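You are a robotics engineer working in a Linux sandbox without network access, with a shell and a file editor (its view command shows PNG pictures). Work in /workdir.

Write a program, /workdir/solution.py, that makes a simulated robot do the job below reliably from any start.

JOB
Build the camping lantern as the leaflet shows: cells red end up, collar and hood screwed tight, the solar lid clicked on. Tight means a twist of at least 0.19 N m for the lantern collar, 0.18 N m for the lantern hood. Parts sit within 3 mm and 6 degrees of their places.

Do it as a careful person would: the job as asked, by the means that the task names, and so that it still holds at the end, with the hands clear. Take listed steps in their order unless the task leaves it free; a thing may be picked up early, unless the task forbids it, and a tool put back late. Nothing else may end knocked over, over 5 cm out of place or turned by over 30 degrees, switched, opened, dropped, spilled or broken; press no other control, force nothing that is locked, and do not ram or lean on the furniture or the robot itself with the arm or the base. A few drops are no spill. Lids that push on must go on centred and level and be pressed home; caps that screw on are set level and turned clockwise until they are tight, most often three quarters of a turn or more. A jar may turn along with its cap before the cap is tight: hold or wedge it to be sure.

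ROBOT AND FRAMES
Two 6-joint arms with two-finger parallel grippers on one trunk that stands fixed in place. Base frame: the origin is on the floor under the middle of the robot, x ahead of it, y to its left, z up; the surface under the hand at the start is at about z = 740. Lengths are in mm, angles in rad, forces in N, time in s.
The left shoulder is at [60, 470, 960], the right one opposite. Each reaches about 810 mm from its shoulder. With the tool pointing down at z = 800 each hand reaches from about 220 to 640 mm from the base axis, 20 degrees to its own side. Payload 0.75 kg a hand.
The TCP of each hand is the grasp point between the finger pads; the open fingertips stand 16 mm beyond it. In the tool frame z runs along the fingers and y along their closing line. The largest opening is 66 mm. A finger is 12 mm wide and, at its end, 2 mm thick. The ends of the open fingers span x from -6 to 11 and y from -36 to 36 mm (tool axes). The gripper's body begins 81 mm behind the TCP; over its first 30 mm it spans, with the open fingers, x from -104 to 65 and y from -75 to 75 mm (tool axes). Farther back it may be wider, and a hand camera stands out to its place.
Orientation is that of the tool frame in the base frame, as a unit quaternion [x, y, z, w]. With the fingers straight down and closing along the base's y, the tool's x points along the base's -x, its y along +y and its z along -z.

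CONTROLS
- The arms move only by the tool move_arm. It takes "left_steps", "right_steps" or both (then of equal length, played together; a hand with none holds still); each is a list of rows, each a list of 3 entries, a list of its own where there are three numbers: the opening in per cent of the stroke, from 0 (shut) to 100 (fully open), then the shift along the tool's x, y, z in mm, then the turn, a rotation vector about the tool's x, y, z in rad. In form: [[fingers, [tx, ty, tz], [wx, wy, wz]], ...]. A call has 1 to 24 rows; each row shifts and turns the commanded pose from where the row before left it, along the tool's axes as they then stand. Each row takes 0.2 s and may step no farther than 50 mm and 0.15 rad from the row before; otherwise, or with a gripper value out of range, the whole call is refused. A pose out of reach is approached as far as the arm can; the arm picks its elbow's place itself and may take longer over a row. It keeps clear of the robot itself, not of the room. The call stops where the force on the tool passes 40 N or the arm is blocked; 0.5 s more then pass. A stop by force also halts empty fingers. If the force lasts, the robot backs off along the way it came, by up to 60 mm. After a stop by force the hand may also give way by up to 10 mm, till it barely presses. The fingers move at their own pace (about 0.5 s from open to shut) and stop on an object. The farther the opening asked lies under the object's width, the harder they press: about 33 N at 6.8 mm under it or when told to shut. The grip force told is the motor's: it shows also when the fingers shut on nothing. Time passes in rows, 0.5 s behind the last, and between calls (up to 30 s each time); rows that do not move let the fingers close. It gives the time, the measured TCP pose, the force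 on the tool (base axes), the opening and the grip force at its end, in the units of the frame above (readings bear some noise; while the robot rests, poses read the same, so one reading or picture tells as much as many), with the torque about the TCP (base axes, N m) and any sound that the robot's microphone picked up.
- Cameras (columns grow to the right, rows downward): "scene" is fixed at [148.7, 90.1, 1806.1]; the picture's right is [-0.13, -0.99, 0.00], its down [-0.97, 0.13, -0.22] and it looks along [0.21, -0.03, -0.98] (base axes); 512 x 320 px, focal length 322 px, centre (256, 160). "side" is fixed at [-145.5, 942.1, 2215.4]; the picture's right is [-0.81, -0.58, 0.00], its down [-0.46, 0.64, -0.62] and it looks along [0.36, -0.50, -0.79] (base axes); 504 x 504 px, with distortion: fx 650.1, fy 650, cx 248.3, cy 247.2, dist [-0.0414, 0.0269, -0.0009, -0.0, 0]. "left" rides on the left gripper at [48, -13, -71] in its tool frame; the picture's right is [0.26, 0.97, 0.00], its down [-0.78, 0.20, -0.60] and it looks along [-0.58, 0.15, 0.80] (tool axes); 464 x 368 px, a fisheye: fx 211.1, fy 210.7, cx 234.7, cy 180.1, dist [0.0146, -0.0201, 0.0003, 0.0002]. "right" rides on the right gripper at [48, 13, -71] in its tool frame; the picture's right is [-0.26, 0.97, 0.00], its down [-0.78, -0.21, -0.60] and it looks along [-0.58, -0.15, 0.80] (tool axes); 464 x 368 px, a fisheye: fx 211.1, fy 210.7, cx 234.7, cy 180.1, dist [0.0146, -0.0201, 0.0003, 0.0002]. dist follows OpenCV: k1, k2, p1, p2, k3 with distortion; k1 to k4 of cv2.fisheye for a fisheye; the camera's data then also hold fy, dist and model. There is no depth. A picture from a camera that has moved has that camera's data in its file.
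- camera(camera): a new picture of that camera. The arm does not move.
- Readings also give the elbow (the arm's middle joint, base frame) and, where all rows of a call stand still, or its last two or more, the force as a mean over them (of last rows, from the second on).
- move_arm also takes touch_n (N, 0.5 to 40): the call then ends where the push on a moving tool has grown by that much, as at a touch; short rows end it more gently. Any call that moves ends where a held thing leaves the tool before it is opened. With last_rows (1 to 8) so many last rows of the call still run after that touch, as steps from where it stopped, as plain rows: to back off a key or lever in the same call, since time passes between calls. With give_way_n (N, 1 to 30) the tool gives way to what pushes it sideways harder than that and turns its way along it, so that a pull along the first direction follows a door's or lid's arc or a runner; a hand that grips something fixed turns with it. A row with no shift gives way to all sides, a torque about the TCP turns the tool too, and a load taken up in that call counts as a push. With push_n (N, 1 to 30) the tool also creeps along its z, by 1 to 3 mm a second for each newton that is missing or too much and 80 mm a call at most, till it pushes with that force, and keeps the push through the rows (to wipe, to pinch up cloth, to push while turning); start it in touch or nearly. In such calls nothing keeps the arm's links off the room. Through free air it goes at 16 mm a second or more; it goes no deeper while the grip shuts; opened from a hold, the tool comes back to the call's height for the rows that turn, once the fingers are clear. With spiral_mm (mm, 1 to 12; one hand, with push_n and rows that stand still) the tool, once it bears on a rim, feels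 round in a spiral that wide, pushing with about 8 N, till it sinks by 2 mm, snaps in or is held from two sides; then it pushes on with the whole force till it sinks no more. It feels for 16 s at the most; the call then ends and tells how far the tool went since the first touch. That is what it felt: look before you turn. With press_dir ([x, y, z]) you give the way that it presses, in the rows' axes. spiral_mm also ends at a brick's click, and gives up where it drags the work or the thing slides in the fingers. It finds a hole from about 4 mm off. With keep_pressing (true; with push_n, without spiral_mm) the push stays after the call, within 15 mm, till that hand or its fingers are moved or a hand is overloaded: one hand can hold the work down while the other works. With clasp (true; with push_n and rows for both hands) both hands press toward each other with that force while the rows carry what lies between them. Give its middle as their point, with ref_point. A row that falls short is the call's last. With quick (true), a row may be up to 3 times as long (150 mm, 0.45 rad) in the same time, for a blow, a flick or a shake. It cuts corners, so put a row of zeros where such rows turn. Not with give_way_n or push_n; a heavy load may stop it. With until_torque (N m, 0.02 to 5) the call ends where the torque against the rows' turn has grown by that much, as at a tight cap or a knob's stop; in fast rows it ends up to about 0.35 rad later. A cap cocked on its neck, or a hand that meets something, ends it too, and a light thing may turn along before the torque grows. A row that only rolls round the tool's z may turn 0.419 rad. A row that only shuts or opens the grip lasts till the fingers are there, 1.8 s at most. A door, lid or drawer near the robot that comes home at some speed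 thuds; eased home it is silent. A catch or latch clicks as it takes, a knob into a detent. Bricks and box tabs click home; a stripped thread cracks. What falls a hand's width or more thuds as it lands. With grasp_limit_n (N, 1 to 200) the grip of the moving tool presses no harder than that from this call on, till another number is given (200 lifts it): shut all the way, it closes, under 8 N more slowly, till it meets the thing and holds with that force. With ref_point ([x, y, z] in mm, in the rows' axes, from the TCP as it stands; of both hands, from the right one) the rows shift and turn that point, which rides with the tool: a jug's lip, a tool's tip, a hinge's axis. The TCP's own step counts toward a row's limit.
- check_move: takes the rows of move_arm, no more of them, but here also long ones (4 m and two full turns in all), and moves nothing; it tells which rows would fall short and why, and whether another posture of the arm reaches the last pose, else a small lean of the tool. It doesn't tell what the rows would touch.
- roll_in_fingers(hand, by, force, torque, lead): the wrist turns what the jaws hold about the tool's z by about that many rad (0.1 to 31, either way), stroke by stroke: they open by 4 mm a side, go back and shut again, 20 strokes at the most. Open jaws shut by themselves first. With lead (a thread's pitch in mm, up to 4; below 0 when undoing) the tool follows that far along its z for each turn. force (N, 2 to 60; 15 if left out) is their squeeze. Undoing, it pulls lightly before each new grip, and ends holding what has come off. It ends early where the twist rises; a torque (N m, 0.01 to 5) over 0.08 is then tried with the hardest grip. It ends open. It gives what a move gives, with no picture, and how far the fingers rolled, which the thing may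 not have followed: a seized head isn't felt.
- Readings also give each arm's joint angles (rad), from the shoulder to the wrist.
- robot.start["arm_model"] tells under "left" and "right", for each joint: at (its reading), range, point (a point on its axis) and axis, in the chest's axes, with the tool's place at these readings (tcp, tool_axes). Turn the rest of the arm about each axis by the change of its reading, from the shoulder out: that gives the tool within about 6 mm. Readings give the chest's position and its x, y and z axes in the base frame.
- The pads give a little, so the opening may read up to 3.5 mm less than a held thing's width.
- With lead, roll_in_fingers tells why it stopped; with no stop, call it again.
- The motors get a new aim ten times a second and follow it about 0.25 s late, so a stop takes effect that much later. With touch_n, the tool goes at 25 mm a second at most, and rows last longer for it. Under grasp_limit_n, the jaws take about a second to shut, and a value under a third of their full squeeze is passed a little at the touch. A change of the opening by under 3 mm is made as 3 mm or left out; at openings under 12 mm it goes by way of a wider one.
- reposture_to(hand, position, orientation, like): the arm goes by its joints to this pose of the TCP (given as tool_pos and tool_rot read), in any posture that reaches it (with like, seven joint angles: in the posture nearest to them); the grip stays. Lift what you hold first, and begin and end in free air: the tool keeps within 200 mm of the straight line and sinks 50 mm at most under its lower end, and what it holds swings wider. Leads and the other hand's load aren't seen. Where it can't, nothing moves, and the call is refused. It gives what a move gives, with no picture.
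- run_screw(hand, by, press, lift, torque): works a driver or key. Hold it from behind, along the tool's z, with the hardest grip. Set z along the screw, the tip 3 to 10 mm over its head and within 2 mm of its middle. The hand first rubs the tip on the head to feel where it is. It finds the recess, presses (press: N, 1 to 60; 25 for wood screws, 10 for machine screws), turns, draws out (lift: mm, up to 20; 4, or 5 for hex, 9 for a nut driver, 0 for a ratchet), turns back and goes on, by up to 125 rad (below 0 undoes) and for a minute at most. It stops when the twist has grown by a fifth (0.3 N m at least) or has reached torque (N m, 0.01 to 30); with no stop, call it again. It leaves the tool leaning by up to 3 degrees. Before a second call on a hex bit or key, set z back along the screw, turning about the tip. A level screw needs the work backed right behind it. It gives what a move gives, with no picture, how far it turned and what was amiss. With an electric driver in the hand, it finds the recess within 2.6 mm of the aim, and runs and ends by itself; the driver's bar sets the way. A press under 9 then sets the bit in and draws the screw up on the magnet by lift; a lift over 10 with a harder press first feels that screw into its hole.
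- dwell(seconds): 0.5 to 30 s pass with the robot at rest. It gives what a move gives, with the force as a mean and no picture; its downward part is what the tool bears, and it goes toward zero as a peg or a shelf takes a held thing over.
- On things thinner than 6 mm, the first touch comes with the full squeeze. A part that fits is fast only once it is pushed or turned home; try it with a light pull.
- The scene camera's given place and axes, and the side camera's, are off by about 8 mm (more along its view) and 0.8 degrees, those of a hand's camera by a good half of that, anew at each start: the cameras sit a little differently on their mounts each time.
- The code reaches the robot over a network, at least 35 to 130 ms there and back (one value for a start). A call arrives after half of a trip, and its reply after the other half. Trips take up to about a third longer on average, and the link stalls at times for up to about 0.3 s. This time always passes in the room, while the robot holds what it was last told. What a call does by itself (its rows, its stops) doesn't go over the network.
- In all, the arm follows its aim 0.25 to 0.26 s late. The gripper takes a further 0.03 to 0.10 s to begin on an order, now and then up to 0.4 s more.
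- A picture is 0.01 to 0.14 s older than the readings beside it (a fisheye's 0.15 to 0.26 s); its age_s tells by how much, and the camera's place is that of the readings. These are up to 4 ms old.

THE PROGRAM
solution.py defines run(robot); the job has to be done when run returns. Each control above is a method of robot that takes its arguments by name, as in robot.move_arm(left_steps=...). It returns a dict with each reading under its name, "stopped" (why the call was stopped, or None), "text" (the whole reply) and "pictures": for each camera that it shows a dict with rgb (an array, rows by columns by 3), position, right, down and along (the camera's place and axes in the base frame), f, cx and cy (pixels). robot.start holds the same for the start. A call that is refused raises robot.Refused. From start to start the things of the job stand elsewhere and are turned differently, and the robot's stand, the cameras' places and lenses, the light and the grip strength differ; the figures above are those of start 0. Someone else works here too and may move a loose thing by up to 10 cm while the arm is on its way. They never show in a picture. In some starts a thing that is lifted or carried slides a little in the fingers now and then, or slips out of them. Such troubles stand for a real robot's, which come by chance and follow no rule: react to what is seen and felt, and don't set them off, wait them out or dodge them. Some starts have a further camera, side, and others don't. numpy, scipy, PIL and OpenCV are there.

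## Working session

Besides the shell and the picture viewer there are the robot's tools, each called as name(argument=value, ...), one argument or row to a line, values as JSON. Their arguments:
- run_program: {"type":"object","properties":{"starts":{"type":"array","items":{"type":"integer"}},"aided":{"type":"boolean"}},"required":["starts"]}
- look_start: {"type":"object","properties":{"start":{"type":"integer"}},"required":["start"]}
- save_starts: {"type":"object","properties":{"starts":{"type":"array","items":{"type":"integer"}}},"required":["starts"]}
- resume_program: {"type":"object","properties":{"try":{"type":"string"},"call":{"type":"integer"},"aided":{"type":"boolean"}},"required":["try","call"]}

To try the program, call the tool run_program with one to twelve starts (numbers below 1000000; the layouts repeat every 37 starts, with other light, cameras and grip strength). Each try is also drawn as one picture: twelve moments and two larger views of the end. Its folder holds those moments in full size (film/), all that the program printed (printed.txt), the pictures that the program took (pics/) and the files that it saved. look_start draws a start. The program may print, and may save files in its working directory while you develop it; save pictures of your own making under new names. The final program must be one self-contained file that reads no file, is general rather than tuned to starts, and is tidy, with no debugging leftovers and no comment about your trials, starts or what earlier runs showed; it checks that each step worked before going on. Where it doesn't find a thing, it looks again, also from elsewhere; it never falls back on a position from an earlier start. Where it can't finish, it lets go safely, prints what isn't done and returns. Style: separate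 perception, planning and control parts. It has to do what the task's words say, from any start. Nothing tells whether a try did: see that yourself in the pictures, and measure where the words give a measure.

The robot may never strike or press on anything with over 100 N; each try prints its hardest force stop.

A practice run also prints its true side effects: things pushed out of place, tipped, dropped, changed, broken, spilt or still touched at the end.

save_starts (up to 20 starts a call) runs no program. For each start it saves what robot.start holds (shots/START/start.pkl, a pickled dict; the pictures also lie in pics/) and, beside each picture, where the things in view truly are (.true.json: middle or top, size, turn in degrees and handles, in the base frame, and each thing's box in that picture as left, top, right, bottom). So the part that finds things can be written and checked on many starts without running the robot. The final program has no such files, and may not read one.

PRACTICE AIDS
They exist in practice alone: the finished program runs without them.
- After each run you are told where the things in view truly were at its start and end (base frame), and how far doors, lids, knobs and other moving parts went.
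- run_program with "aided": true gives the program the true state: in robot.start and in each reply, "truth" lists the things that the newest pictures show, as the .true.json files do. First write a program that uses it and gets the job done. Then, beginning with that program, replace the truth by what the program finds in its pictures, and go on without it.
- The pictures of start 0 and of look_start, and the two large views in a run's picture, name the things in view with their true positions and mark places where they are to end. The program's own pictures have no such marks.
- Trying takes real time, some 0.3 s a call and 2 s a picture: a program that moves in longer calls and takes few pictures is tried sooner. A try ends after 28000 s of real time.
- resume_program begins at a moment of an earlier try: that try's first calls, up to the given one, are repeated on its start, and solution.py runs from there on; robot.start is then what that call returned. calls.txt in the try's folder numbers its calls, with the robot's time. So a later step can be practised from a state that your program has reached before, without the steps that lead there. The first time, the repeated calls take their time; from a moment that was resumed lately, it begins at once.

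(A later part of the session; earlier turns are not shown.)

```bash
cd /workdir && wc -l src/* tools/* dev/* && ls runs | tail -30
```

```text
    159 src/a_geometry.py
    228 src/b_shapes.py
    251 src/c_vision.py
    278 src/d_scene.py
    170 src/e_planning.py
    140 src/f_control.py
    311 src/g_job.py
      5 tools/build.py
     72 tools/cal0.py
    525 tools/cal007.pkl
     42 tools/cal1.py
     25 tools/cal2.py
     25 tools/cal2b.py
     45 tools/data.py
     58 tools/design.py
     15 tools/det1.py
      8 tools/det1v.py
     18 tools/det2.py
     23 tools/det3.py
     31 tools/dims.py
     28 tools/dims2.py
     10 tools/ed.py
     62 tools/fing.py
     14 tools/fix007.py
     26 tools/head0.py
     31 tools/kin.py
     25 tools/lag.py
     21 tools/lag2.py
     16 tools/lay.py
     13 tools/mont.py
     13 tools/plan1.py
     18 tools/plot.py
    152 tools/scene12.pkl
    176 tools/scene13.pkl
    137 tools/scene16.pkl
    173 tools/scene23.pkl
    143 tools/scene24.pkl
    117 tools/scene28.pkl
    177 tools/scene31.pkl
    139 tools/scene33.pkl
    213 tools/scene34.pkl
    134 tools/scene35.pkl
    173 tools/scene4.pkl
    143 tools/scene7.pkl
     31 tools/stiff.py
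      6 tools/t.py
     74 tools/v0.py
     25 dev/rec.py
     16 dev/survey.py
   4735 total
003_start0
004_start0
005_start0
005_start37
005_start74
006_start0
007_start12
007_start13
007_start16
007_start23
007_start24
007_start28
007_start31
007_start33
007_start34
007_start35
007_start4
007_start7
008_start13
008_start35
008_start7
```

```bash
cd /workdir && cat src/a_geometry.py src/b_shapes.py
```

```text
"""Builds the camping lantern: three cells, collar, lamp tower, globe, mirror cone, hood and solar lid.

The file has five parts: geometry, perception, planning, control and the job itself.
Lengths are in mm, angles in rad, forces in N and torques in N m.
"""
import itertools

import cv2
import numpy as np
from scipy.optimize import least_squares
from scipy.spatial.transform import Rotation

# ======================================================================================
# Geometry
# ======================================================================================

note = lambda *a: None  # build:drop
TABLE = 740.0
UP = np.array([0.0, 0.0, 1.0])
DEG = np.pi / 180
SIDES = ("left", "right")
JOINTS = [0, 1, 3, 4, 5, 6]


def norm(v):
    return np.linalg.norm(v, axis=-1)


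def unit(v):
    v = np.asarray(v, float)
    return v / np.maximum(norm(v), 1e-12)[..., None]


def wrap(angle, period=2 * np.pi):
    return (angle + period / 2) % period - period / 2


def ramp(x, zero, one):
    return np.clip((x - zero) / (one - zero), 0, 1)


def heading(angle):
    return np.stack([np.cos(angle), np.sin(angle), np.zeros_like(angle, float)], -1)


def rot(w):
    """The matrix of a rotation vector."""
    return cv2.Rodrigues(np.asarray(w, float))[0]


def rotvec(R):
    return Rotation.from_matrix(R).as_rotvec()


def swing(a, b):
    """The shortest rotation vector that takes direction a to direction b."""
    axis = np.cross(a, b)
    return unit(axis) * np.arctan2(norm(axis), np.dot(a, b))


class Pose:
    """A rigid transform."""

    def __init__(self, p=(0, 0, 0), R=None):
        self.p = np.array(p, float)
        self.R = np.eye(3) if R is None else R

    def __matmul__(self, other):
        return Pose(self.R @ other.p + self.p, self.R @ other.R)

    def __call__(self, points):
        return np.asarray(points, float) @ self.R.T + self.p

    @property
    def axis(self):
        return self.R[:, 2]

    def inv(self):
        return Pose(-self.R.T @ self.p, self.R.T)

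    def shifted(self, by):
        return Pose(self.p + by, self.R)

    def nudged(self, twist):
        """Shifted by twist[:3] and turned about its origin by twist[3:], both in the outer axes."""
        return Pose(self.p + twist[:3], rot(twist[3:]) @ self.R)

    def turned(self, w, about):
        return Pose(about + rot(w) @ (self.p - about), rot(w) @ self.R)

    def levelled(self):
        return Pose(self.p, rot(swing(self.axis, UP)) @ self.R)

    def twist_to(self, other):
        return np.r_[other.p - self.p, rotvec(other.R @ self.R.T)]


class Chain:
    """The nominal kinematics of one arm."""

    def __init__(self, start, side):
        model = start["arm_model"][side]
        chest = np.array(start["chest position"], float)
        self.at = np.array(model["at"])[JOINTS]
        self.range = np.array(model["range"])[JOINTS]
        self.points = np.array(model["point"])[JOINTS] + chest
        self.axes = unit(np.array(model["axis"])[JOINTS])
        self.tool = Pose(model["tcp"] + chest, Rotation.from_matrix(np.array(model["tool_axes"]).T).as_matrix())
        self.shoulder = self.points[1]
        self.wrist = self.tool.inv()(self.points[4])
        self.reach = norm(self.points[2] - self.points[1]) + norm(self.points[4] - self.points[2]) - 16

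    def links(self, q):
        """The tool's pose, and a point and the direction of each joint's axis."""
        link, points, axes = Pose(), [], []
        for point, axis, angle in zip(self.points, self.axes, q - self.at):
            points.append(link(point))
            axes.append(link.R @ axis)
            turn = rot(axis * angle)
            link = link @ Pose(point - turn @ point, turn)
        return link @ self.tool, np.array(points), np.array(axes)

    def forward(self, q):
        return self.links(q)[0]

    def jacobian(self, q):
        tool, points, axes = self.links(q)
        return tool, np.vstack([np.cross(axes, tool.p - points).T, axes.T])

    def inverse(self, pose, q):
        """Joint angles near q that give the pose, or None."""
        q = np.array(q, float)
        for _ in range(40):
            tool, J = self.jacobian(q)
            step = np.linalg.lstsq(J, tool.twist_to(pose), rcond=None)[0]
            size = np.abs(step).max()
            q += step * min(1, 0.3 / max(size, 1e-9))
            if size < 1e-4:
                return q
        return None

    def allows(self, q):
        """Whether a posture keeps off the joints' limits, a straight elbow and a straight wrist."""
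        margin = np.array([0.15, 0.05, 0.15, 0.15, 0.12, 0.15])
        inside = np.all((q > self.range[:, 0] + margin) & (q < self.range[:, 1] - margin))
        return inside and q[4] > 0.25 and self.stretch(self.forward(q)) < self.reach + 9

    def guess(self, pose):
        """A rough posture for a pose: the elbow up, the wrist bent down."""
        here, there = self.points[4] - self.shoulder, pose(self.wrist) - self.shoulder
        slew = wrap(np.arctan2(there[1], there[0]) - np.arctan2(here[1], here[0]))
        q = np.array([self.at[0] + slew * self.axes[0, 2], 0.3, 1.3, 0.0, 1.3, 0.0])
        tool, _, axes = self.links(q)
        q[5] = rotvec(rot(swing(pose.axis, tool.axis)) @ pose.R @ tool.R.T) @ axes[5]
        return q

    def stretch(self, pose):
        """How far the wrist is from the shoulder."""
        return norm(pose(self.wrist) - self.shoulder)
from a_geometry import *  # build:drop


# ======================================================================================
# Perception: what the things look like
# ======================================================================================

MAT_COLOUR = np.array([80.0, 145.0, 122.0])


def tint(rgb, name):
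    """How much white-balanced pixels look like a colour: 0 to 1, or a level for "bright", "black" and "rim"."""
    if name.startswith("not "):
        return 1 - tint(rgb, name[4:])
    r, g, b = rgb[..., 0] + 4, rgb[..., 1] + 4, rgb[..., 2] + 4
    if name == "green":
        return ramp(b / g, 0.74, 0.52) * ramp(r / g, 0.85, 0.7) * ramp(g, 25, 45)
    if name == "yellow":
        return ramp(b / r, 0.92, 0.65) * ramp(r / g, 0.68, 0.86) * ramp(r / g, 1.55, 1.35) * ramp(g, 40, 65)
    if name == "red":
        return ramp(r / g, 1.05, 1.4) * ramp(b / g, 0.55, 0.75) * ramp(r, 50, 80)
    if name == "pale":
        return ramp(r / g, 0.64, 0.8) * ramp(r / g, 1.4, 1.15) * ramp(b / g, 0.55, 0.72) * ramp(g, 50, 80)
    if name == "white":
        return ramp(r / g, 0.7, 0.86) * ramp(r / g, 1.4, 1.15) * ramp(b / g, 0.6, 0.75) * ramp(r, 110, 170)
    if name == "dark":
        return ramp(np.maximum(r, g), 155, 115)
    if name == "glass":
        return ramp(r / g, 0.58, 0.66) * ramp(r / g, 1.2, 1.1) * ramp(b / g, 0.82, 0.88) * ramp(g, 50, 80)
    if name == "mat":
        return ramp(r / g, 0.76, 0.68) * ramp(b / g, 0.62, 0.72) * ramp(b / g, 1.1, 1.0) * ramp(g, 40, 60)
    if name == "bright":
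        return np.log(r + g + b + 20) / 0.4
    if name == "black":
        return -np.log(g + 10) / 0.9
    return np.log(r + 10) / 0.25


class Shape:
    """The edges, skin and bulk of a part, in its own frame: the origin is the middle of its underside.

    The profile runs up the outside; each entry is a radius, a height and the colour from there to the next.
    A part with corners is a prism, and its radii are those of its corners. The top may have bores, as
    (x, y, radius), spots of another colour, as (x, y, radius, colour), and a square panel of some width.
    """

    def __init__(self, *profile, corners=0, bores=(), spots=(), panel=0.0, period=0.0):
        self.profile = np.array([entry[:2] for entry in profile], float)
        self.colours = [entry[2] for entry in profile[:-1]]
        self.radius, self.height = self.profile.max(0)
        self.corners, self.bores, self.period = corners, bores, period
        self.width = 2 * self.radius * (np.cos(np.pi / corners) if corners else 1)
        self.clear = "rim" in self.colours
        self.slopes = unit(np.diff(self.profile, axis=0))
        walls = [(a, b) for a, b in zip(self.profile, self.profile[1:]) if b[1] > a[1]]
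        self.drums, self.hull = ([(pick(a[0], b[0]), a[1], b[1]) for a, b in walls] for pick in (min, max))
        creases = [self._ring(k) for k in range(1, len(profile) - 1)] + [self._bore(*bore) for bore in bores]
        if corners:
            creases.append(self._uprights())
        if panel:
            creases.append(self._panel(panel))
        if self.clear:
            points, out = self._around(self.radius - 1, 72)
            creases = [self._crease(points + UP * self.height, (0 * out, UP), (-UP, out), ("", "rim"), True)]
        self.creases = [np.concatenate(column) for column in zip(*creases)]
        self.skin = self._skin(spots)

    def _around(self, radius, count):
        """Points round the axis and their outward directions."""
        angles = (np.arange(count) + 0.5) * 2 * np.pi / count
        if not self.corners:
            return heading(angles) * radius, heading(angles)
        off = wrap(angles, 2 * np.pi / self.corners)
        return heading(angles) * (radius * np.cos(np.pi / self.corners) / np.cos(off))[:, None], heading(angles - off)

    @staticmethod
    def _crease(points, normals, inward, colours, convex):
        count = len(points)
        return (points, np.stack(np.broadcast_arrays(*normals), 1), np.stack(np.broadcast_arrays(*inward), 1),
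                np.array([colours] * count, dtype="U12"), np.full(count, convex))

    def _ring(self, k):
        radius, height = self.profile[k]
        points, out = self._around(radius, 72 if radius > 15 else 24)
        (ar, az), (br, bz) = self.slopes[k - 1:k + 1]
        return self._crease(points + UP * height, (out * az - UP * ar, out * bz - UP * br),
                            (-out * ar - UP * az, out * br + UP * bz), self.colours[k - 1:k + 1], ar * bz > az * br)

    def _bore(self, x, y, radius):
        out = heading(np.linspace(0, 2 * np.pi, 24 if radius > 5 else 12, endpoint=False))
        return self._crease(out * radius + (x, y, self.height), (0 * out, UP), (-UP, out), ("", "bright"), True)

    def _panel(self, width):
        out = heading(np.repeat(np.arange(4), 11) * np.pi / 2)
        points = (out / 2 + np.cross(UP, out) * np.tile(np.linspace(-0.3, 0.3, 11), 4)[:, None]) * width
        return self._crease(points + UP * self.height, (0 * out, UP), (-UP, out), ("", "bright"), True)

    def _uprights(self):
        heights = np.arange(2, self.height, 4)
        half = np.pi / self.corners
        angles = np.repeat((2 * np.arange(self.corners) + 1) * half, len(heights))
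        points = heading(angles) * self.radius + np.tile(heights, self.corners)[:, None] * UP
        return self._crease(points, (heading(angles - half), heading(angles + half)),
                            (heading(angles - half - np.pi / 2), heading(angles + half + np.pi / 2)),
                            self.colours[1:2] * 2, True)

    def _skin(self, spots):
        patches = []
        for a, b, (dr, dz), colour in zip(self.profile, self.profile[1:], self.slopes, self.colours):
            bands = max(1, round(norm(b - a) / 5))
            for radius, height in a + (b - a) * (np.arange(bands)[:, None] + 0.5) / bands:
                points, out = self._around(radius, max(8, round(radius)))
                patches.append((points + UP * height, out * dz - UP * dr, np.full(len(points), "glass" if self.clear else colour, dtype="U12")))
        points, normals, colours = (np.concatenate(column) for column in zip(*patches))
        for x, y, radius, colour in spots:
            off = norm(points - (x, y, self.height)) / radius
            colours[off < 1.15], colours[off < 0.75] = "", colour
        return points, normals, colours

    def _flanks(self, eye):
        """Where the round walls turn away from the eye."""
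        for a, b, colour in zip(self.profile, self.profile[1:], self.colours):
            if self.corners or not colour or b[1] - a[1] < 3:
                continue
            cosine = (a[0] + (eye[2] - a[1]) * (b[0] - a[0]) / (b[1] - a[1])) / max(np.hypot(*eye[:2]), 1e-6)
            if abs(cosine) < 1:
                count = round((b[1] - a[1]) / 3)
                rz = a + (b - a) * (np.arange(count)[:, None] + 0.5) / count
                for sign in (1, -1):
                    out = np.tile(heading(np.arctan2(eye[1], eye[0]) + sign * np.arccos(cosine)), (count, 1))
                    yield (out * rz[:, :1] + UP * rz[:, 1:], unit(out * (b[0] - a[0]) + UP * (b[1] - a[1])), -out,
                           np.full(count, colour, dtype="U12"), np.ones(count, bool))

    def edges(self, eye):
        """The edges that face the eye: points, tangents, ways into the face, its colour, and if it's an outline."""
        points, normals, inward, colours, convex = self.creases
        facing = np.einsum("nki,ni->nk", normals, unit(eye - points))
        front = facing > 0
        outline = (front[:, 0] != front[:, 1]) & convex
        border = front.all(1) & (colours[:, 0] != colours[:, 1])
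        shaded = (facing > 0.15).all(1) & ~border & convex & (normals[:, 1, 2] > 0.9)
        rows, face = np.arange(len(points)), (front[:, 1] & ~(border & (colours[:, 1] == ""))).astype(int)
        colour = np.where(shaded, "bright", colours[rows, face])
        keep = (outline | (border | shaded) & (norm(points[:, :2]) > 5)) & (colour != "")
        found = (points, np.cross(normals[:, 1], inward[:, 1]), inward[rows, face], colour, outline)
        return [np.concatenate(column) for column in zip([column[keep] for column in found], *self._flanks(eye))]

    def hit(self, eye, points, beyond=False, margin=-0.25):
        """Whether the sight lines to the points pass through the part before them, or else beyond them."""
        way = points - eye
        a, b = np.maximum((way[:, :2] ** 2).sum(1), 1e-9), way[:, :2] @ eye[:2]
        rise = np.where(np.abs(way[:, 2]) < 1e-9, 1e-9, way[:, 2])
        hits = np.zeros(len(points), bool)
        for radius, low, high in self.drums:
            radius = radius * (np.cos(np.pi / self.corners) if self.corners else 1) + margin
            root = np.sqrt(np.maximum(b * b - a * (eye[:2] @ eye[:2] - radius ** 2), 0))
            ends = np.sort([(low - margin - eye[2]) / rise, (high + margin - eye[2]) / rise], 0)
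            enter, leave = np.maximum((-b - root) / a, ends[0]), np.minimum((-b + root) / a, ends[1])
            hits += (enter < leave) & ((leave > 1) if beyond else (enter < 1) & (leave > 0))
        return hits


CELL_HOLES = heading(np.arange(3) * 2 * np.pi / 3) * 14.0
SHAPES = {
    "foot": Shape((0, 0, ""), (29, 0, ""), (29, 1.6, "green"), (29, 29.8, "green"), (25.4, 29.8, "green"),
                  (25.4, 39.8, "green"), (0, 39.8), bores=[(x, y, 7.6) for x, y, _ in CELL_HOLES],
                  spots=[(x, y, 7.6, "dark") for x, y, _ in CELL_HOLES], period=2 * np.pi / 3),
    "cell": Shape((0, 0, ""), (7, 0, "pale"), (7, 39.5, "red"), (7, 48.5, "red"), (3, 48.5, ""), (0, 48.5)),
    "collar": Shape((0, 0, "yellow"), (29, 0, "yellow"), (29, 30, "yellow"), (23, 30, "yellow"),
                    (23, 36, "yellow"), (2.5, 36, ""), (2.5, 106, ""), (0, 106)),
    "tower": Shape((0, 0, "pale"), (10.5, 0, "pale"), (10.5, 40, "pale"), (0, 40), corners=6, bores=[(0, 0, 3)],
                   period=np.pi / 3),
    "globe": Shape((24.5, 0, ""), (26.5, 0, ""), (26.5, 60, "rim"), (24.5, 60, ""), (24.5, 0)),
    "cone": Shape((0, 0, ""), (12, 0, ""), (24, 14, ""), (27.2, 14, ""), (27.2, 18, "white"), (0, 18),
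                  bores=[(0, 0, 3)]),
    "hood": Shape((0, 0, "green"), (29, 0, "green"), (29, 13.7, "green"), (20, 13.7, "green"), (20, 17.8, "green"),
                  (0, 17.8), spots=[(0, 0, 24, "not dark")]),
    "lid": Shape((0, 0, "yellow"), (26.2, 0, "yellow"), (26.2, 9.8, "yellow"), (0, 9.8),
                 spots=[(0, 0, 20, "not yellow")], panel=33.0, period=np.pi / 2),
}

# A finger, in the tool's axes, with y counted outward from where its tip touches.
FINGERTIP = 16.3
FINGER_SECTIONS = np.array([[(x, y, z) for x in xs for y in ys] for xs, ys, z in (
    ((-2, 8), (0, 2.2), FINGERTIP), ((-21, 19), (5, 25), -36), ((-26, 29), (6, 31), -47), ((-28, 29), (7, 36), -60),
    ((-24, 24), (8, 42), -81))], float)
# Its sharp edges: both ends, the way into the finger, and the least opening at which each finger shows them.
FINGER_EDGES = (((-2.9, 0.3, 13.5), (-26.0, 6.7, -50.5), (1, 0, 0), 0, 50),
                ((-1.0, 0.0, 16.3), (6.0, 0.0, 16.3), (0, 0, -1), 0, 50),
                ((8.7, 3.8, 12.5), (16.5, 20.6, -26.5), (-1, 0, -1), 0, 0),
                ((13.0, 7.2, -55.7), (19.0, 7.2, -55.7), (0, 0, -1), 0, np.inf),
                ((7.4, 4.7, -30.5), (10.0, 6.0, -43.5), (1, 0, 0), 0, np.inf))


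class Thing:
    """A part and its pose: in the base frame, or in the tool's frame while it is held."""

    def __init__(self, kind, pose):
        self.kind, self.pose = kind, pose

    @property
    def shape(self):
        return SHAPES[self.kind]

    @property
    def upright(self):
        return self.pose.axis[2] > 0.9

    @property
    def middle(self):
        return self.pose(UP * min(self.shape.height, 36 if self.kind == "collar" else np.inf) / 2)

    @property
    def points(self):
        return self.pose(self.shape.skin[0])

    def distance(self, points):
        """How far points are from the part's bulk."""
        local = self.pose.inv()(points)
        out, up = norm(local[..., :2]), local[..., 2]
        return np.min([np.hypot(np.maximum(out - radius, 0), np.clip(up, low, high) - up)
                       for radius, low, high in self.shape.hull], 0)

    def overlaps(self, other):
        return norm((self.middle - other.middle)[:2]) < 0.7 * (self.shape.radius + other.shape.radius)

    def within(self, frame):
        return Thing(self.kind, frame @ self.pose)
```

```bash
cd /workdir && cat src/f_control.py src/g_job.py
```

```text
from e_planning import *  # build:drop


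# ======================================================================================
# Control
# ======================================================================================

class Setback(Exception):
    """A step didn't work; it may be tried again."""


class Arm:
    """Brings a soft arm to true poses, by closing a loop over its readings.

    Each joint sags under its load and trails its aim by some play, so the aim is set ahead by both.
    """

    PLAY = np.array([5.5, 13.0, 5.0, 2.0, 1.0, 6.0]) * 1e-3
    STIFFNESS = np.array([43.0, 265.0, 227.0, 10.4, 37.0, 10.4])

    def __init__(self, robot, side):
        self.robot, self.side = robot, side
        self.model = ArmModel(robot.start, side)
        self.chain = self.model.chain
        self.aim = self.chain.at.copy()
        self.sag = np.zeros(6)
        self.opening = FULL_OPENING
        self.held = None
        self.read(robot.start)

    def read(self, reply):
        """Takes in a reply. The joint angles come in coarse steps, and are refined with the tool's pose."""
        reading = {key[len(self.side) + 1:]: value for key, value in reply.items() if key.startswith(self.side)}
        q = np.array(reading["joint angles"])[JOINTS]
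        tool, J = self.chain.jacobian(q)
        weights = 1 / np.array([0.1] * 3 + [6e-4] * 3)
        off = tool.twist_to(Pose(reading["tool_pos"], Rotation.from_quat(reading["tool_rot"]).as_matrix()))
        J = J * weights[:, None]
        self.q = q + np.linalg.solve(J.T @ J + np.eye(6) / 5e-4 ** 2, J.T @ (off * weights))
        self.force, self.moment = np.array(reading["ft_force"]), np.array(reading["moment"])
        self.gap, self.text = reading["finger_gap"], reply.get("text", "")
        self.sound = " ".join(line for line in self.text.splitlines() if not line.startswith(("left", "right", "chest", "time")))
        if self.sound: note("SOUND", self.sound)  # build:note

    @property
    def pose(self):
        return self.model.forward(self.q)

    def send(self, aims, **options):
        """Plays joint aims, one a row."""
        for first in range(0, len(aims), 24):
            rows = []
            for aim in aims[first:first + 24]:
                step = self.chain.forward(self.aim).inv() @ self.chain.forward(aim)
                rows.append([100 * self.opening / FULL_OPENING, step.p.tolist(), rotvec(step.R).tolist()])
                self.aim = np.array(aim)
            reply = self.robot.move_arm(**{f"{self.side}_steps": rows}, **options)
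            self.read(reply)
            if reply["stopped"] or "out of reach" in self.text:
                self.aim = self.q.copy()
                raise Setback(f"the {self.side} arm was stopped ({reply['stopped'] or 'out of reach'})")

    def follow(self, path, free=True):
        """Runs along joint angles. Where the tool is sure to be free, it learns the sag from where that ends."""
        aims, before, lead = [], self.q, np.clip(self.aim - self.q - self.sag, -self.PLAY, self.PLAY)
        for q in path:
            share = ramp(np.abs(q - before), 0, 1.5e-3)
            lead = share * np.sign(q - before) * self.PLAY + (1 - share) * lead / 2
            aims.append(q + self.sag + lead)
            before = q
        self.send(aims)
        self.goal = path[-1]
        note("  go", self.side[0], len(path), self.pose.p, rot(-UP * outward(self.model, self.pose.p)) @ (self.pose.p - self.model.forward(path[-1]).p), ((self.q - path[-1]) * 1000).round(), self.force, self.gap)  # build:note
        if free:
            self.learn()

    def learn(self):
        self.sag += 0.5 * (self.goal - self.q)

    def posture(self, pose):
        q = self.model.posture(pose)
        if q is None:
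            raise Setback(f"the {self.side} arm doesn't reach {pose.p.round()}")
        return q

    def line(self, first, pose, stride):
        """Joint angles along a straight line from a posture to a pose."""
        last, start = self.posture(pose), self.model.forward(first).p
        poses = [self.model.forward(q) for q in np.linspace(first, last, 7)]
        turn = 6 * max(norm(a.twist_to(b)[3:]) for a, b in zip(poses, poses[1:]))
        count = int(max(norm(pose.p - start) / stride, turn / 0.1, np.abs(last - first).max() / 0.15)) + 1
        path = []
        for share in np.arange(1, count + 1) / count:
            q = first + (last - first) * share
            straight = self.model.inverse(Pose(start + (pose.p - start) * share, self.model.forward(q).R), q)
            path.append(straight if straight is not None and self.chain.allows(straight) else q)
        return path

    def move(self, *poses, stride=25.0, free=True):
        path = [self.q]
        for pose in poses:
            path += self.line(path[-1], pose, stride)
        self.follow(path[1:], free)

    def settle(self, pose, tolerance=0.7):
        """Edges toward a pose till the tool is that near it."""
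        for _ in range(8):
            if norm((pose.p - self.pose.p) * (1, 1, 0.5)) < tolerance:
                break
            self.move(pose)

    def lower(self, pose, stride=5.0):
        """Goes down to a pose step by step, till it is there or rests on something. Tells how far above it stays."""
        levels = np.linspace(self.pose.p[2], pose.p[2], int((self.pose.p[2] - pose.p[2]) / stride) + 2)
        for level in levels[1:]:
            self.move(Pose((*pose.p[:2], level), pose.R), free=False)
            if self.pose.p[2] - level > 3.5:
                break
            if self.pose.p[2] - level < 1.5:
                self.learn()
        return self.pose.p[2] - pose.p[2]

    def bear(self, poses, force):
        """Runs through poses at which the tool rests on something, pressing straight down with about that force."""
        aims = []
        for pose in poses:
            q = self.model.inverse(pose, aims[-1] if aims else self.q)
            torque = -force * self.chain.jacobian(q)[1][2] / 1000
            aims.append(q + self.sag + torque / self.STIFFNESS + np.clip(torque / 0.5, -1, 1) * self.PLAY)
        self.send(aims)
        note("  bear", force, self.pose.p, rot(-UP * outward(self.model, self.pose.p)) @ (self.pose.p - pose.p), ((self.q - q) * 1000).round(), "roll %.2f" % self.q[5], self.force, self.moment, self.gap, self.sound)  # build:note

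    def grip(self, opening):
        self.opening = opening
        self.send([self.aim] * 4)

    def look(self):
        self.read(self.robot.dwell(seconds=0.5))
        picture = self.robot.camera(camera=self.side)["pictures"][self.side]
        return View(picture, self.model, self.q, self.gap, self.held)
from f_control import *  # build:drop

# ======================================================================================
# The job
# ======================================================================================

# Poses of the left hand, mirrored for the right: x, y, z, facing and lean in degrees.
PARKED = (300, 420, 1020, 0, 0)
OVER_MAT = (330, 100, 920, -90, -10)
SURVEY = ((330, 0, 1000, 0, 15), (330, 200, 1000, 0, 15), (330, 400, 1000, 0, 15), (430, 400, 950, 0, 20),
          (270, 420, 900, -80, 20), (260, 220, 900, -30, 30), (290, 60, 900, 30, 30), (410, 0, 900, 70, -30),
          (260, -30, 900, -40, 0), (420, -80, 900, -50, 30), (430, 160, 900, -170, 20), (420, 200, 900, -180, -20),
          (430, 150, 950, 0, 15))
SEARCH = ((330, 0, 1000, 0, 0), (330, 200, 1000, 0, 0), (330, 400, 1000, 0, 0), (430, 400, 960, 0, 20),
          (430, 220, 960, 0, 20), (430, 60, 960, -15, 20))
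# How high over the table a part's underside first meets the lantern, and how much room it has there.
MOUTH = {"cell": (40, 0.7), "collar": (40, 1.0), "tower": (136, 0.7), "globe": (66, 1.3), "cone": (136, 0.7),
         "hood": (136, 0.7), "lid": (142, 1.0)}


def standard_pose(arm, entry):
    x, y, z, facing, lean = entry
    sign = 1 if arm.side == "left" else -1
    return tool_pose((x, y * sign, z), facing * sign * DEG, lean * DEG)


class Builder:
    """Carries out the leaflet's steps."""

    def __init__(self, robot):
        self.arms = [Arm(robot, side) for side in SIDES]
        self.models = [arm.model for arm in self.arms]
        self.scene = self.site = None

    # ---- getting about

    def use(self, model):
        """The arm of a model, with the other one out of its way."""
        for arm in self.arms:
            if arm.model is not model and norm(arm.pose.p - standard_pose(arm, PARKED).p) > 60:
                self.travel(arm, standard_pose(arm, PARKED))
        return self.arms[self.models.index(model)]

    def travel(self, arm, goal):
        """Goes up, across and down: a part is carried low, and an empty hand goes over everything."""
        start = arm.pose
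        level = max(start.p[2], goal.p[2])
        if self.scene:
            level = Obstacles(self.scene, self.scene.everything).crossing(start, goal, arm.gap, arm.held)
            if not arm.held and norm((goal.p - start.p)[:2]) > 60:
                level = max(level, TABLE + 150)
        corners = [Pose((*pose.p[:2], level), pose.R) for pose in (start, goal) if level > pose.p[2] + 2]
        arm.move(*corners, goal)

    def look(self, arm):
        view = arm.look()
        self.scene.update(view)
        return view

    # ---- finding things

    def survey(self):
        """Looks the table over with both hands, and calibrates them on what they see."""
        views = []
        for model in self.models:
            arm = self.use(model)
            arm.move(standard_pose(arm, OVER_MAT))
            fingers = []
            for opening in (26, 40, 53, FULL_OPENING):
                arm.grip(opening)
                fingers.append(arm.look())
            if not fit_mount(model, fingers):
                raise Setback("the fingers don't show clearly")
            for entry in SURVEY:
                arm.move(standard_pose(arm, entry), stride=30)
                views.append(arm.look())
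        things = calibrate(self.models, [seen for view in views for seen in standing_parts(view, MARKS, UNCALIBRATED)])
        if things is None:
            raise Setback("too few parts are in sight")
        self.scene = Scene(views, things)
        for kind in filter(self.scene.missing, MARKS):
            self.scene.discover(views, kind)
        note("things", *[f"{t.kind}{t.pose.p.round()}" for t in self.scene.things])  # build:note

    def find(self, kind):
        """The loose parts of a kind, looking round if none is known."""
        views = []
        for model, entry in itertools.product(self.models, SEARCH):
            if any(thing.kind == kind for thing in self.scene.things):
                break
            arm = self.use(model)
            self.travel(arm, standard_pose(arm, entry))
            views.append(self.look(arm))
            self.scene.discover(views, kind)
        things = [thing for thing in self.scene.things if thing.kind == kind]
        if not things:
            raise Setback(f"no {kind} is in sight")
        return things

    # ---- taking and setting down

    def take(self, thing, grasp):
        arm = self.use(grasp.model)
        note("TAKE", thing.kind, arm.side, thing.pose.p, grasp.facing / DEG, grasp.lean / DEG, grasp.cost)  # build:note
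        pose = grasp.pose(thing)
        arm.opening = FULL_OPENING
        self.travel(arm, Pose((*pose.p[:2], hover_height(thing)), pose.R))
        view = self.look(arm)
        if thing not in self.scene.things:
            raise Setback(f"the {thing.kind} has been moved")
        if not self.scene.locate(view, thing):
            self.scene.things.remove(thing)
            raise Setback(f"the {thing.kind} isn't where it was")
        pose = grasp.pose(thing)
        arm.opening = opening_for(thing.kind)
        arm.settle(Pose((*pose.p[:2], 2 * thing.middle[2] - TABLE + FINGERTIP + 6), pose.R), 1.0)
        if arm.lower(pose, 8) > 3:
            raise Setback(f"the fingers met something beside the {thing.kind}")
        arm.settle(pose)
        arm.grip(0)
        note("gap", thing.kind, arm.gap)  # build:note
        self.scene.things.remove(thing)
        if abs(arm.gap - thing.shape.width + 1) > 3.5:
            raise Setback(f"the fingers missed the {thing.kind}")
        thing.pose.p -= arm.pose.R[:, 1] * arm.pose.inv()(thing.middle)[1]
        sighting = Sighting(arm.look(), thing, (2, 2, 0.3, 0.005, 0.005, 0.2), reaches=(8, 4, 2), turns=1)
        arm.held = sighting.thing.within(arm.pose.inv())
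        note("held", sighting.fit.support, sighting.fit.expected, arm.held.pose.p, arm.pose.inv()(thing.pose.p), arm.held.pose.axis)  # build:note
        arm.move(arm.pose.shifted(UP * 22), stride=8)
        return arm

    def check_held(self, arm, view):
        """Makes sure that the part is still held, and notes where it has slid to."""
        held = arm.held
        if abs(arm.gap - held.shape.width + 1) > 3.5:
            arm.held = None
            raise Setback(f"the {held.kind} slipped out")
        view.held = None
        fit = Fit([view], [Thing(held.kind, Pose())], held.pose, (1, 0.5, 1, 0.01, 0.03, 0.05), (10, 5, 2), in_hand=True)
        note("inhand", fit.support, fit.expected, held.pose.twist_to(fit.pose) * [1, 1, 1, 57, 57, 57], fit.doubt)  # build:note
        if fit.support > 0.4:
            held.pose = fit.pose
        view.held = held

    def let_go(self, arm):
        """Opens the fingers a little and goes straight up. Gives the part where it was left."""
        thing = arm.held.within(arm.pose)
        arm.move(arm.pose, free=False)
        arm.grip(min(thing.shape.width + 9, FULL_OPENING))
        arm.held = None
        arm.move(Pose((*arm.pose.p[:2], max(hover_height(thing), hover_height(self.scene.lantern.things[-1]) if self.scene.lantern and self.scene.lantern.things[0].overlaps(thing) else 0, TABLE + 170 if thing.pose.p[2] > TABLE + 50 else 0)), arm.pose.R), stride=8)
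        return thing

    def set_down(self, arm, places):
        """Stands the held part on the first of the places that the hand gets to."""
        obstacles, held = Obstacles(self.scene, self.scene.everything), arm.held
        for place in places:
            poses = placings(arm.model, held, place, obstacles, arm.pose)
            if poses:
                break
        else:
            raise Setback(f"there is no place for the {held.kind}")
        note("SET", held.kind, place)  # build:note
        self.travel(arm, poses[0].shifted(UP * 15))
        self.check_held(arm, self.look(arm))
        pose = (poses[0] @ held.pose).levelled()
        pose = Pose(place, pose.R) @ held.pose.inv()
        note("rest", arm.lower(pose.shifted(-UP * 3), 4) - 3)  # build:note
        thing = self.let_go(arm)
        thing.pose = Pose((*thing.pose.p[:2], TABLE), thing.pose.levelled().R)
        self.scene.things.append(thing)
        return thing

    def fetch(self, kind):
        """Gets a part into a hand that reaches the site, from straight above, by way of the table if need be."""
        builders = [model for model in self.models if can_build(model, self.site)]
        for _ in range(4):
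            thing = min(self.find(kind), key=lambda thing: norm(thing.middle - self.site) + 1000 * (not thing.upright))
            grasp = next(grasps(self.scene, builders, thing, [0]), None)
            if grasp and grasp.cost < 10:
                return self.take(thing, grasp)
            grasp = next(grasps(self.scene, self.models, thing, np.arange(0, 53, 4) * DEG), None)
            if grasp is None:
                raise Setback(f"no hand gets at the {kind}")
            places = list(relay_places(self.scene, thing, builders))
            self.set_down(self.take(thing, grasp), places)
        raise Setback(f"the {kind} doesn't come within reach")

    # ---- putting parts on the lantern

    def offer(self, arm, at, facing):
        """Lowers the held part till it is in or over the mouth of its seat. Gives the tool's pose at the mouth."""
        lantern, held = self.scene.lantern, arm.held
        mouth, room = MOUTH[held.kind]

        def pose_at(offset, height):
            upright = (tool_pose((0, 0, 0), facing) @ held.pose).levelled()
            return Pose(lantern.pose(at) * (1, 1, 0) + (*offset, height), upright.R) @ held.pose.inv()

        aside = heading(facing)[:2] * (45 if held.shape.radius > 20 else 25 if held.kind == "tower" else 0)
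        self.travel(arm, pose_at(aside, lantern.top + 16))
        view = self.look(arm)
        self.check_held(arm, view)
        if not lantern.locate([view]):
            raise Setback("the lantern isn't where it was")
        level = lantern.pose.p[2] + mouth
        arm.settle(pose_at((0, 0), lantern.top + 5), 1.0)
        arm.lower(pose_at((0, 0), level + 3))
        search = Search(room)
        for _ in range(25):
            offset = search.best()
            arm.settle(pose_at(offset, level + 2), 0.5)
            arm.lower(pose_at(offset, level - 5), 2.5)
            end = arm.pose(held.pose.p)
            note("PECK", held.kind, offset, end - lantern.pose(at) - UP * mouth)  # build:note
            if end[2] < level - 2.2:
                return Pose((*arm.pose.p[:2], pose_at(offset, level).p[2]), pose_at(offset, level).R)
            search.missed((end - lantern.pose(at))[:2])
        raise Setback(f"the {held.kind} doesn't go on")

    def leave(self, arm, at):
        lantern = self.scene.lantern
        thing = self.let_go(arm).within(lantern.pose.inv())
        lantern.parts.append(Thing(thing.kind, Pose(at + UP * SEAT[thing.kind], thing.pose.levelled().R)))
        arm.grip(FULL_OPENING)
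        view = self.look(arm)
        lantern.locate([view])
        sighting = Sighting(view, lantern.things[-1], (0.5, 0.5, 5, 0.01, 0.01, 0.5), lantern.things[:-1])
        note("LEFT", thing.kind, sighting.fit.support, lantern.pose.inv()(sighting.thing.pose.p) - at)  # build:note

    def place_foot(self):
        foot = self.find("foot")[0]
        self.site = choose_site(self.scene, self.models, foot)
        arm = self.fetch("foot")
        foot = self.set_down(arm, [self.site])
        self.scene.things.remove(foot)
        self.scene.lantern = Lantern(foot.pose)
        self.scene.lantern.locate([self.look(arm)])

    def put_cell(self):
        lantern = self.scene.lantern
        at = CELL_HOLES[len(lantern.parts) - 1]
        arm = self.fetch("cell")
        ahead = outward(arm.model, lantern.pose.p)
        pose = self.offer(arm, at, ahead + wrap(np.arctan2(*(lantern.pose.R @ at)[1::-1]) - ahead, np.pi))
        note("short", arm.lower(pose.shifted(-UP * 22)))  # build:note
        self.leave(arm, at)

    def slip_on(self, kind):
        arm = self.fetch(kind)
        at = np.zeros(3)
        pose = self.offer(arm, at, outward(arm.model, self.site) + 100 * DEG * (1 if arm.side == "left" else -1))
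        note("short", arm.lower(pose.shifted(UP * (SEAT[kind] - MOUTH[kind][0] - 3))) - 3)  # build:note
        self.leave(arm, at)

    def screw_on(self, kind):
        arm = self.fetch(kind)
        at = np.zeros(3)
        facing = outward(arm.model, self.site) + 2.7
        pose = self.offer(arm, at, facing)
        note("short", arm.lower(pose.shifted(UP * (SEAT[kind] - MOUTH[kind][0] - 3))) - 3)  # build:note
        centre = arm.pose(arm.held.pose.p)
        turned = 0
        for stroke in range(2):
            for k in range(13 if stroke == 0 else 6):
                here = Pose((*pose.p[:2], arm.pose.p[2]), pose.R)
                arm.bear([here.turned(-UP * (turned + 0.1 * n), centre) for n in range(1, 5)], 6)
                turned += 0.4
                if k % 3 == 0: arm.look()
                if abs(arm.moment[2]) > 0.22: break
            else:
                if stroke == 0:
                    arm.move(arm.pose, free=False)
                    arm.grip(66); here = Pose((*pose.p[:2], arm.pose.p[2]), pose.R); arm.move(here); arm.settle(here); arm.grip(0); turned = 0
                    continue
            break
        for force in (12, 18, 24, 24):
            here = Pose((*pose.p[:2], arm.pose.p[2]), pose.R)
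            arm.bear([here.turned(-UP * turned, centre)], force)
        for k in range(12):
            turned += 0.015
            arm.bear([here.turned(-UP * turned, centre)], force)
            if abs(arm.moment[2]) > 0.42: break
        arm.bear([arm.pose], 0)
        self.leave(arm, at)

    def click_lid(self):
        self.slip_on("lid")
        arm = min(self.arms, key=lambda arm: norm(arm.pose.p - self.site))
        arm.grip(0)
        pose = Pose(self.scene.lantern.pose.p + UP * (148 + FINGERTIP), arm.pose.R) @ Pose((-2.5, 0, 0))
        arm.settle(pose.shifted(UP * 8))
        arm.lower(pose.shifted(-UP * 3), 3)
        for force in (8, 14, 20, 24, 28, 30, 0):
            arm.bear([Pose((*pose.p[:2], arm.pose.p[2]), pose.R)], force)
        arm.move(pose.shifted(UP * 30))
        arm.grip(66)
        arm.look()


def run(robot):
    builder = Builder(robot)
    builder.survey()
    builder.place_foot()
    for _ in range(3):
        builder.put_cell()
    builder.screw_on("collar")
    for kind in ("tower", "globe", "cone"):
        builder.slip_on(kind)
    builder.screw_on("hood")
    builder.click_lid()
```

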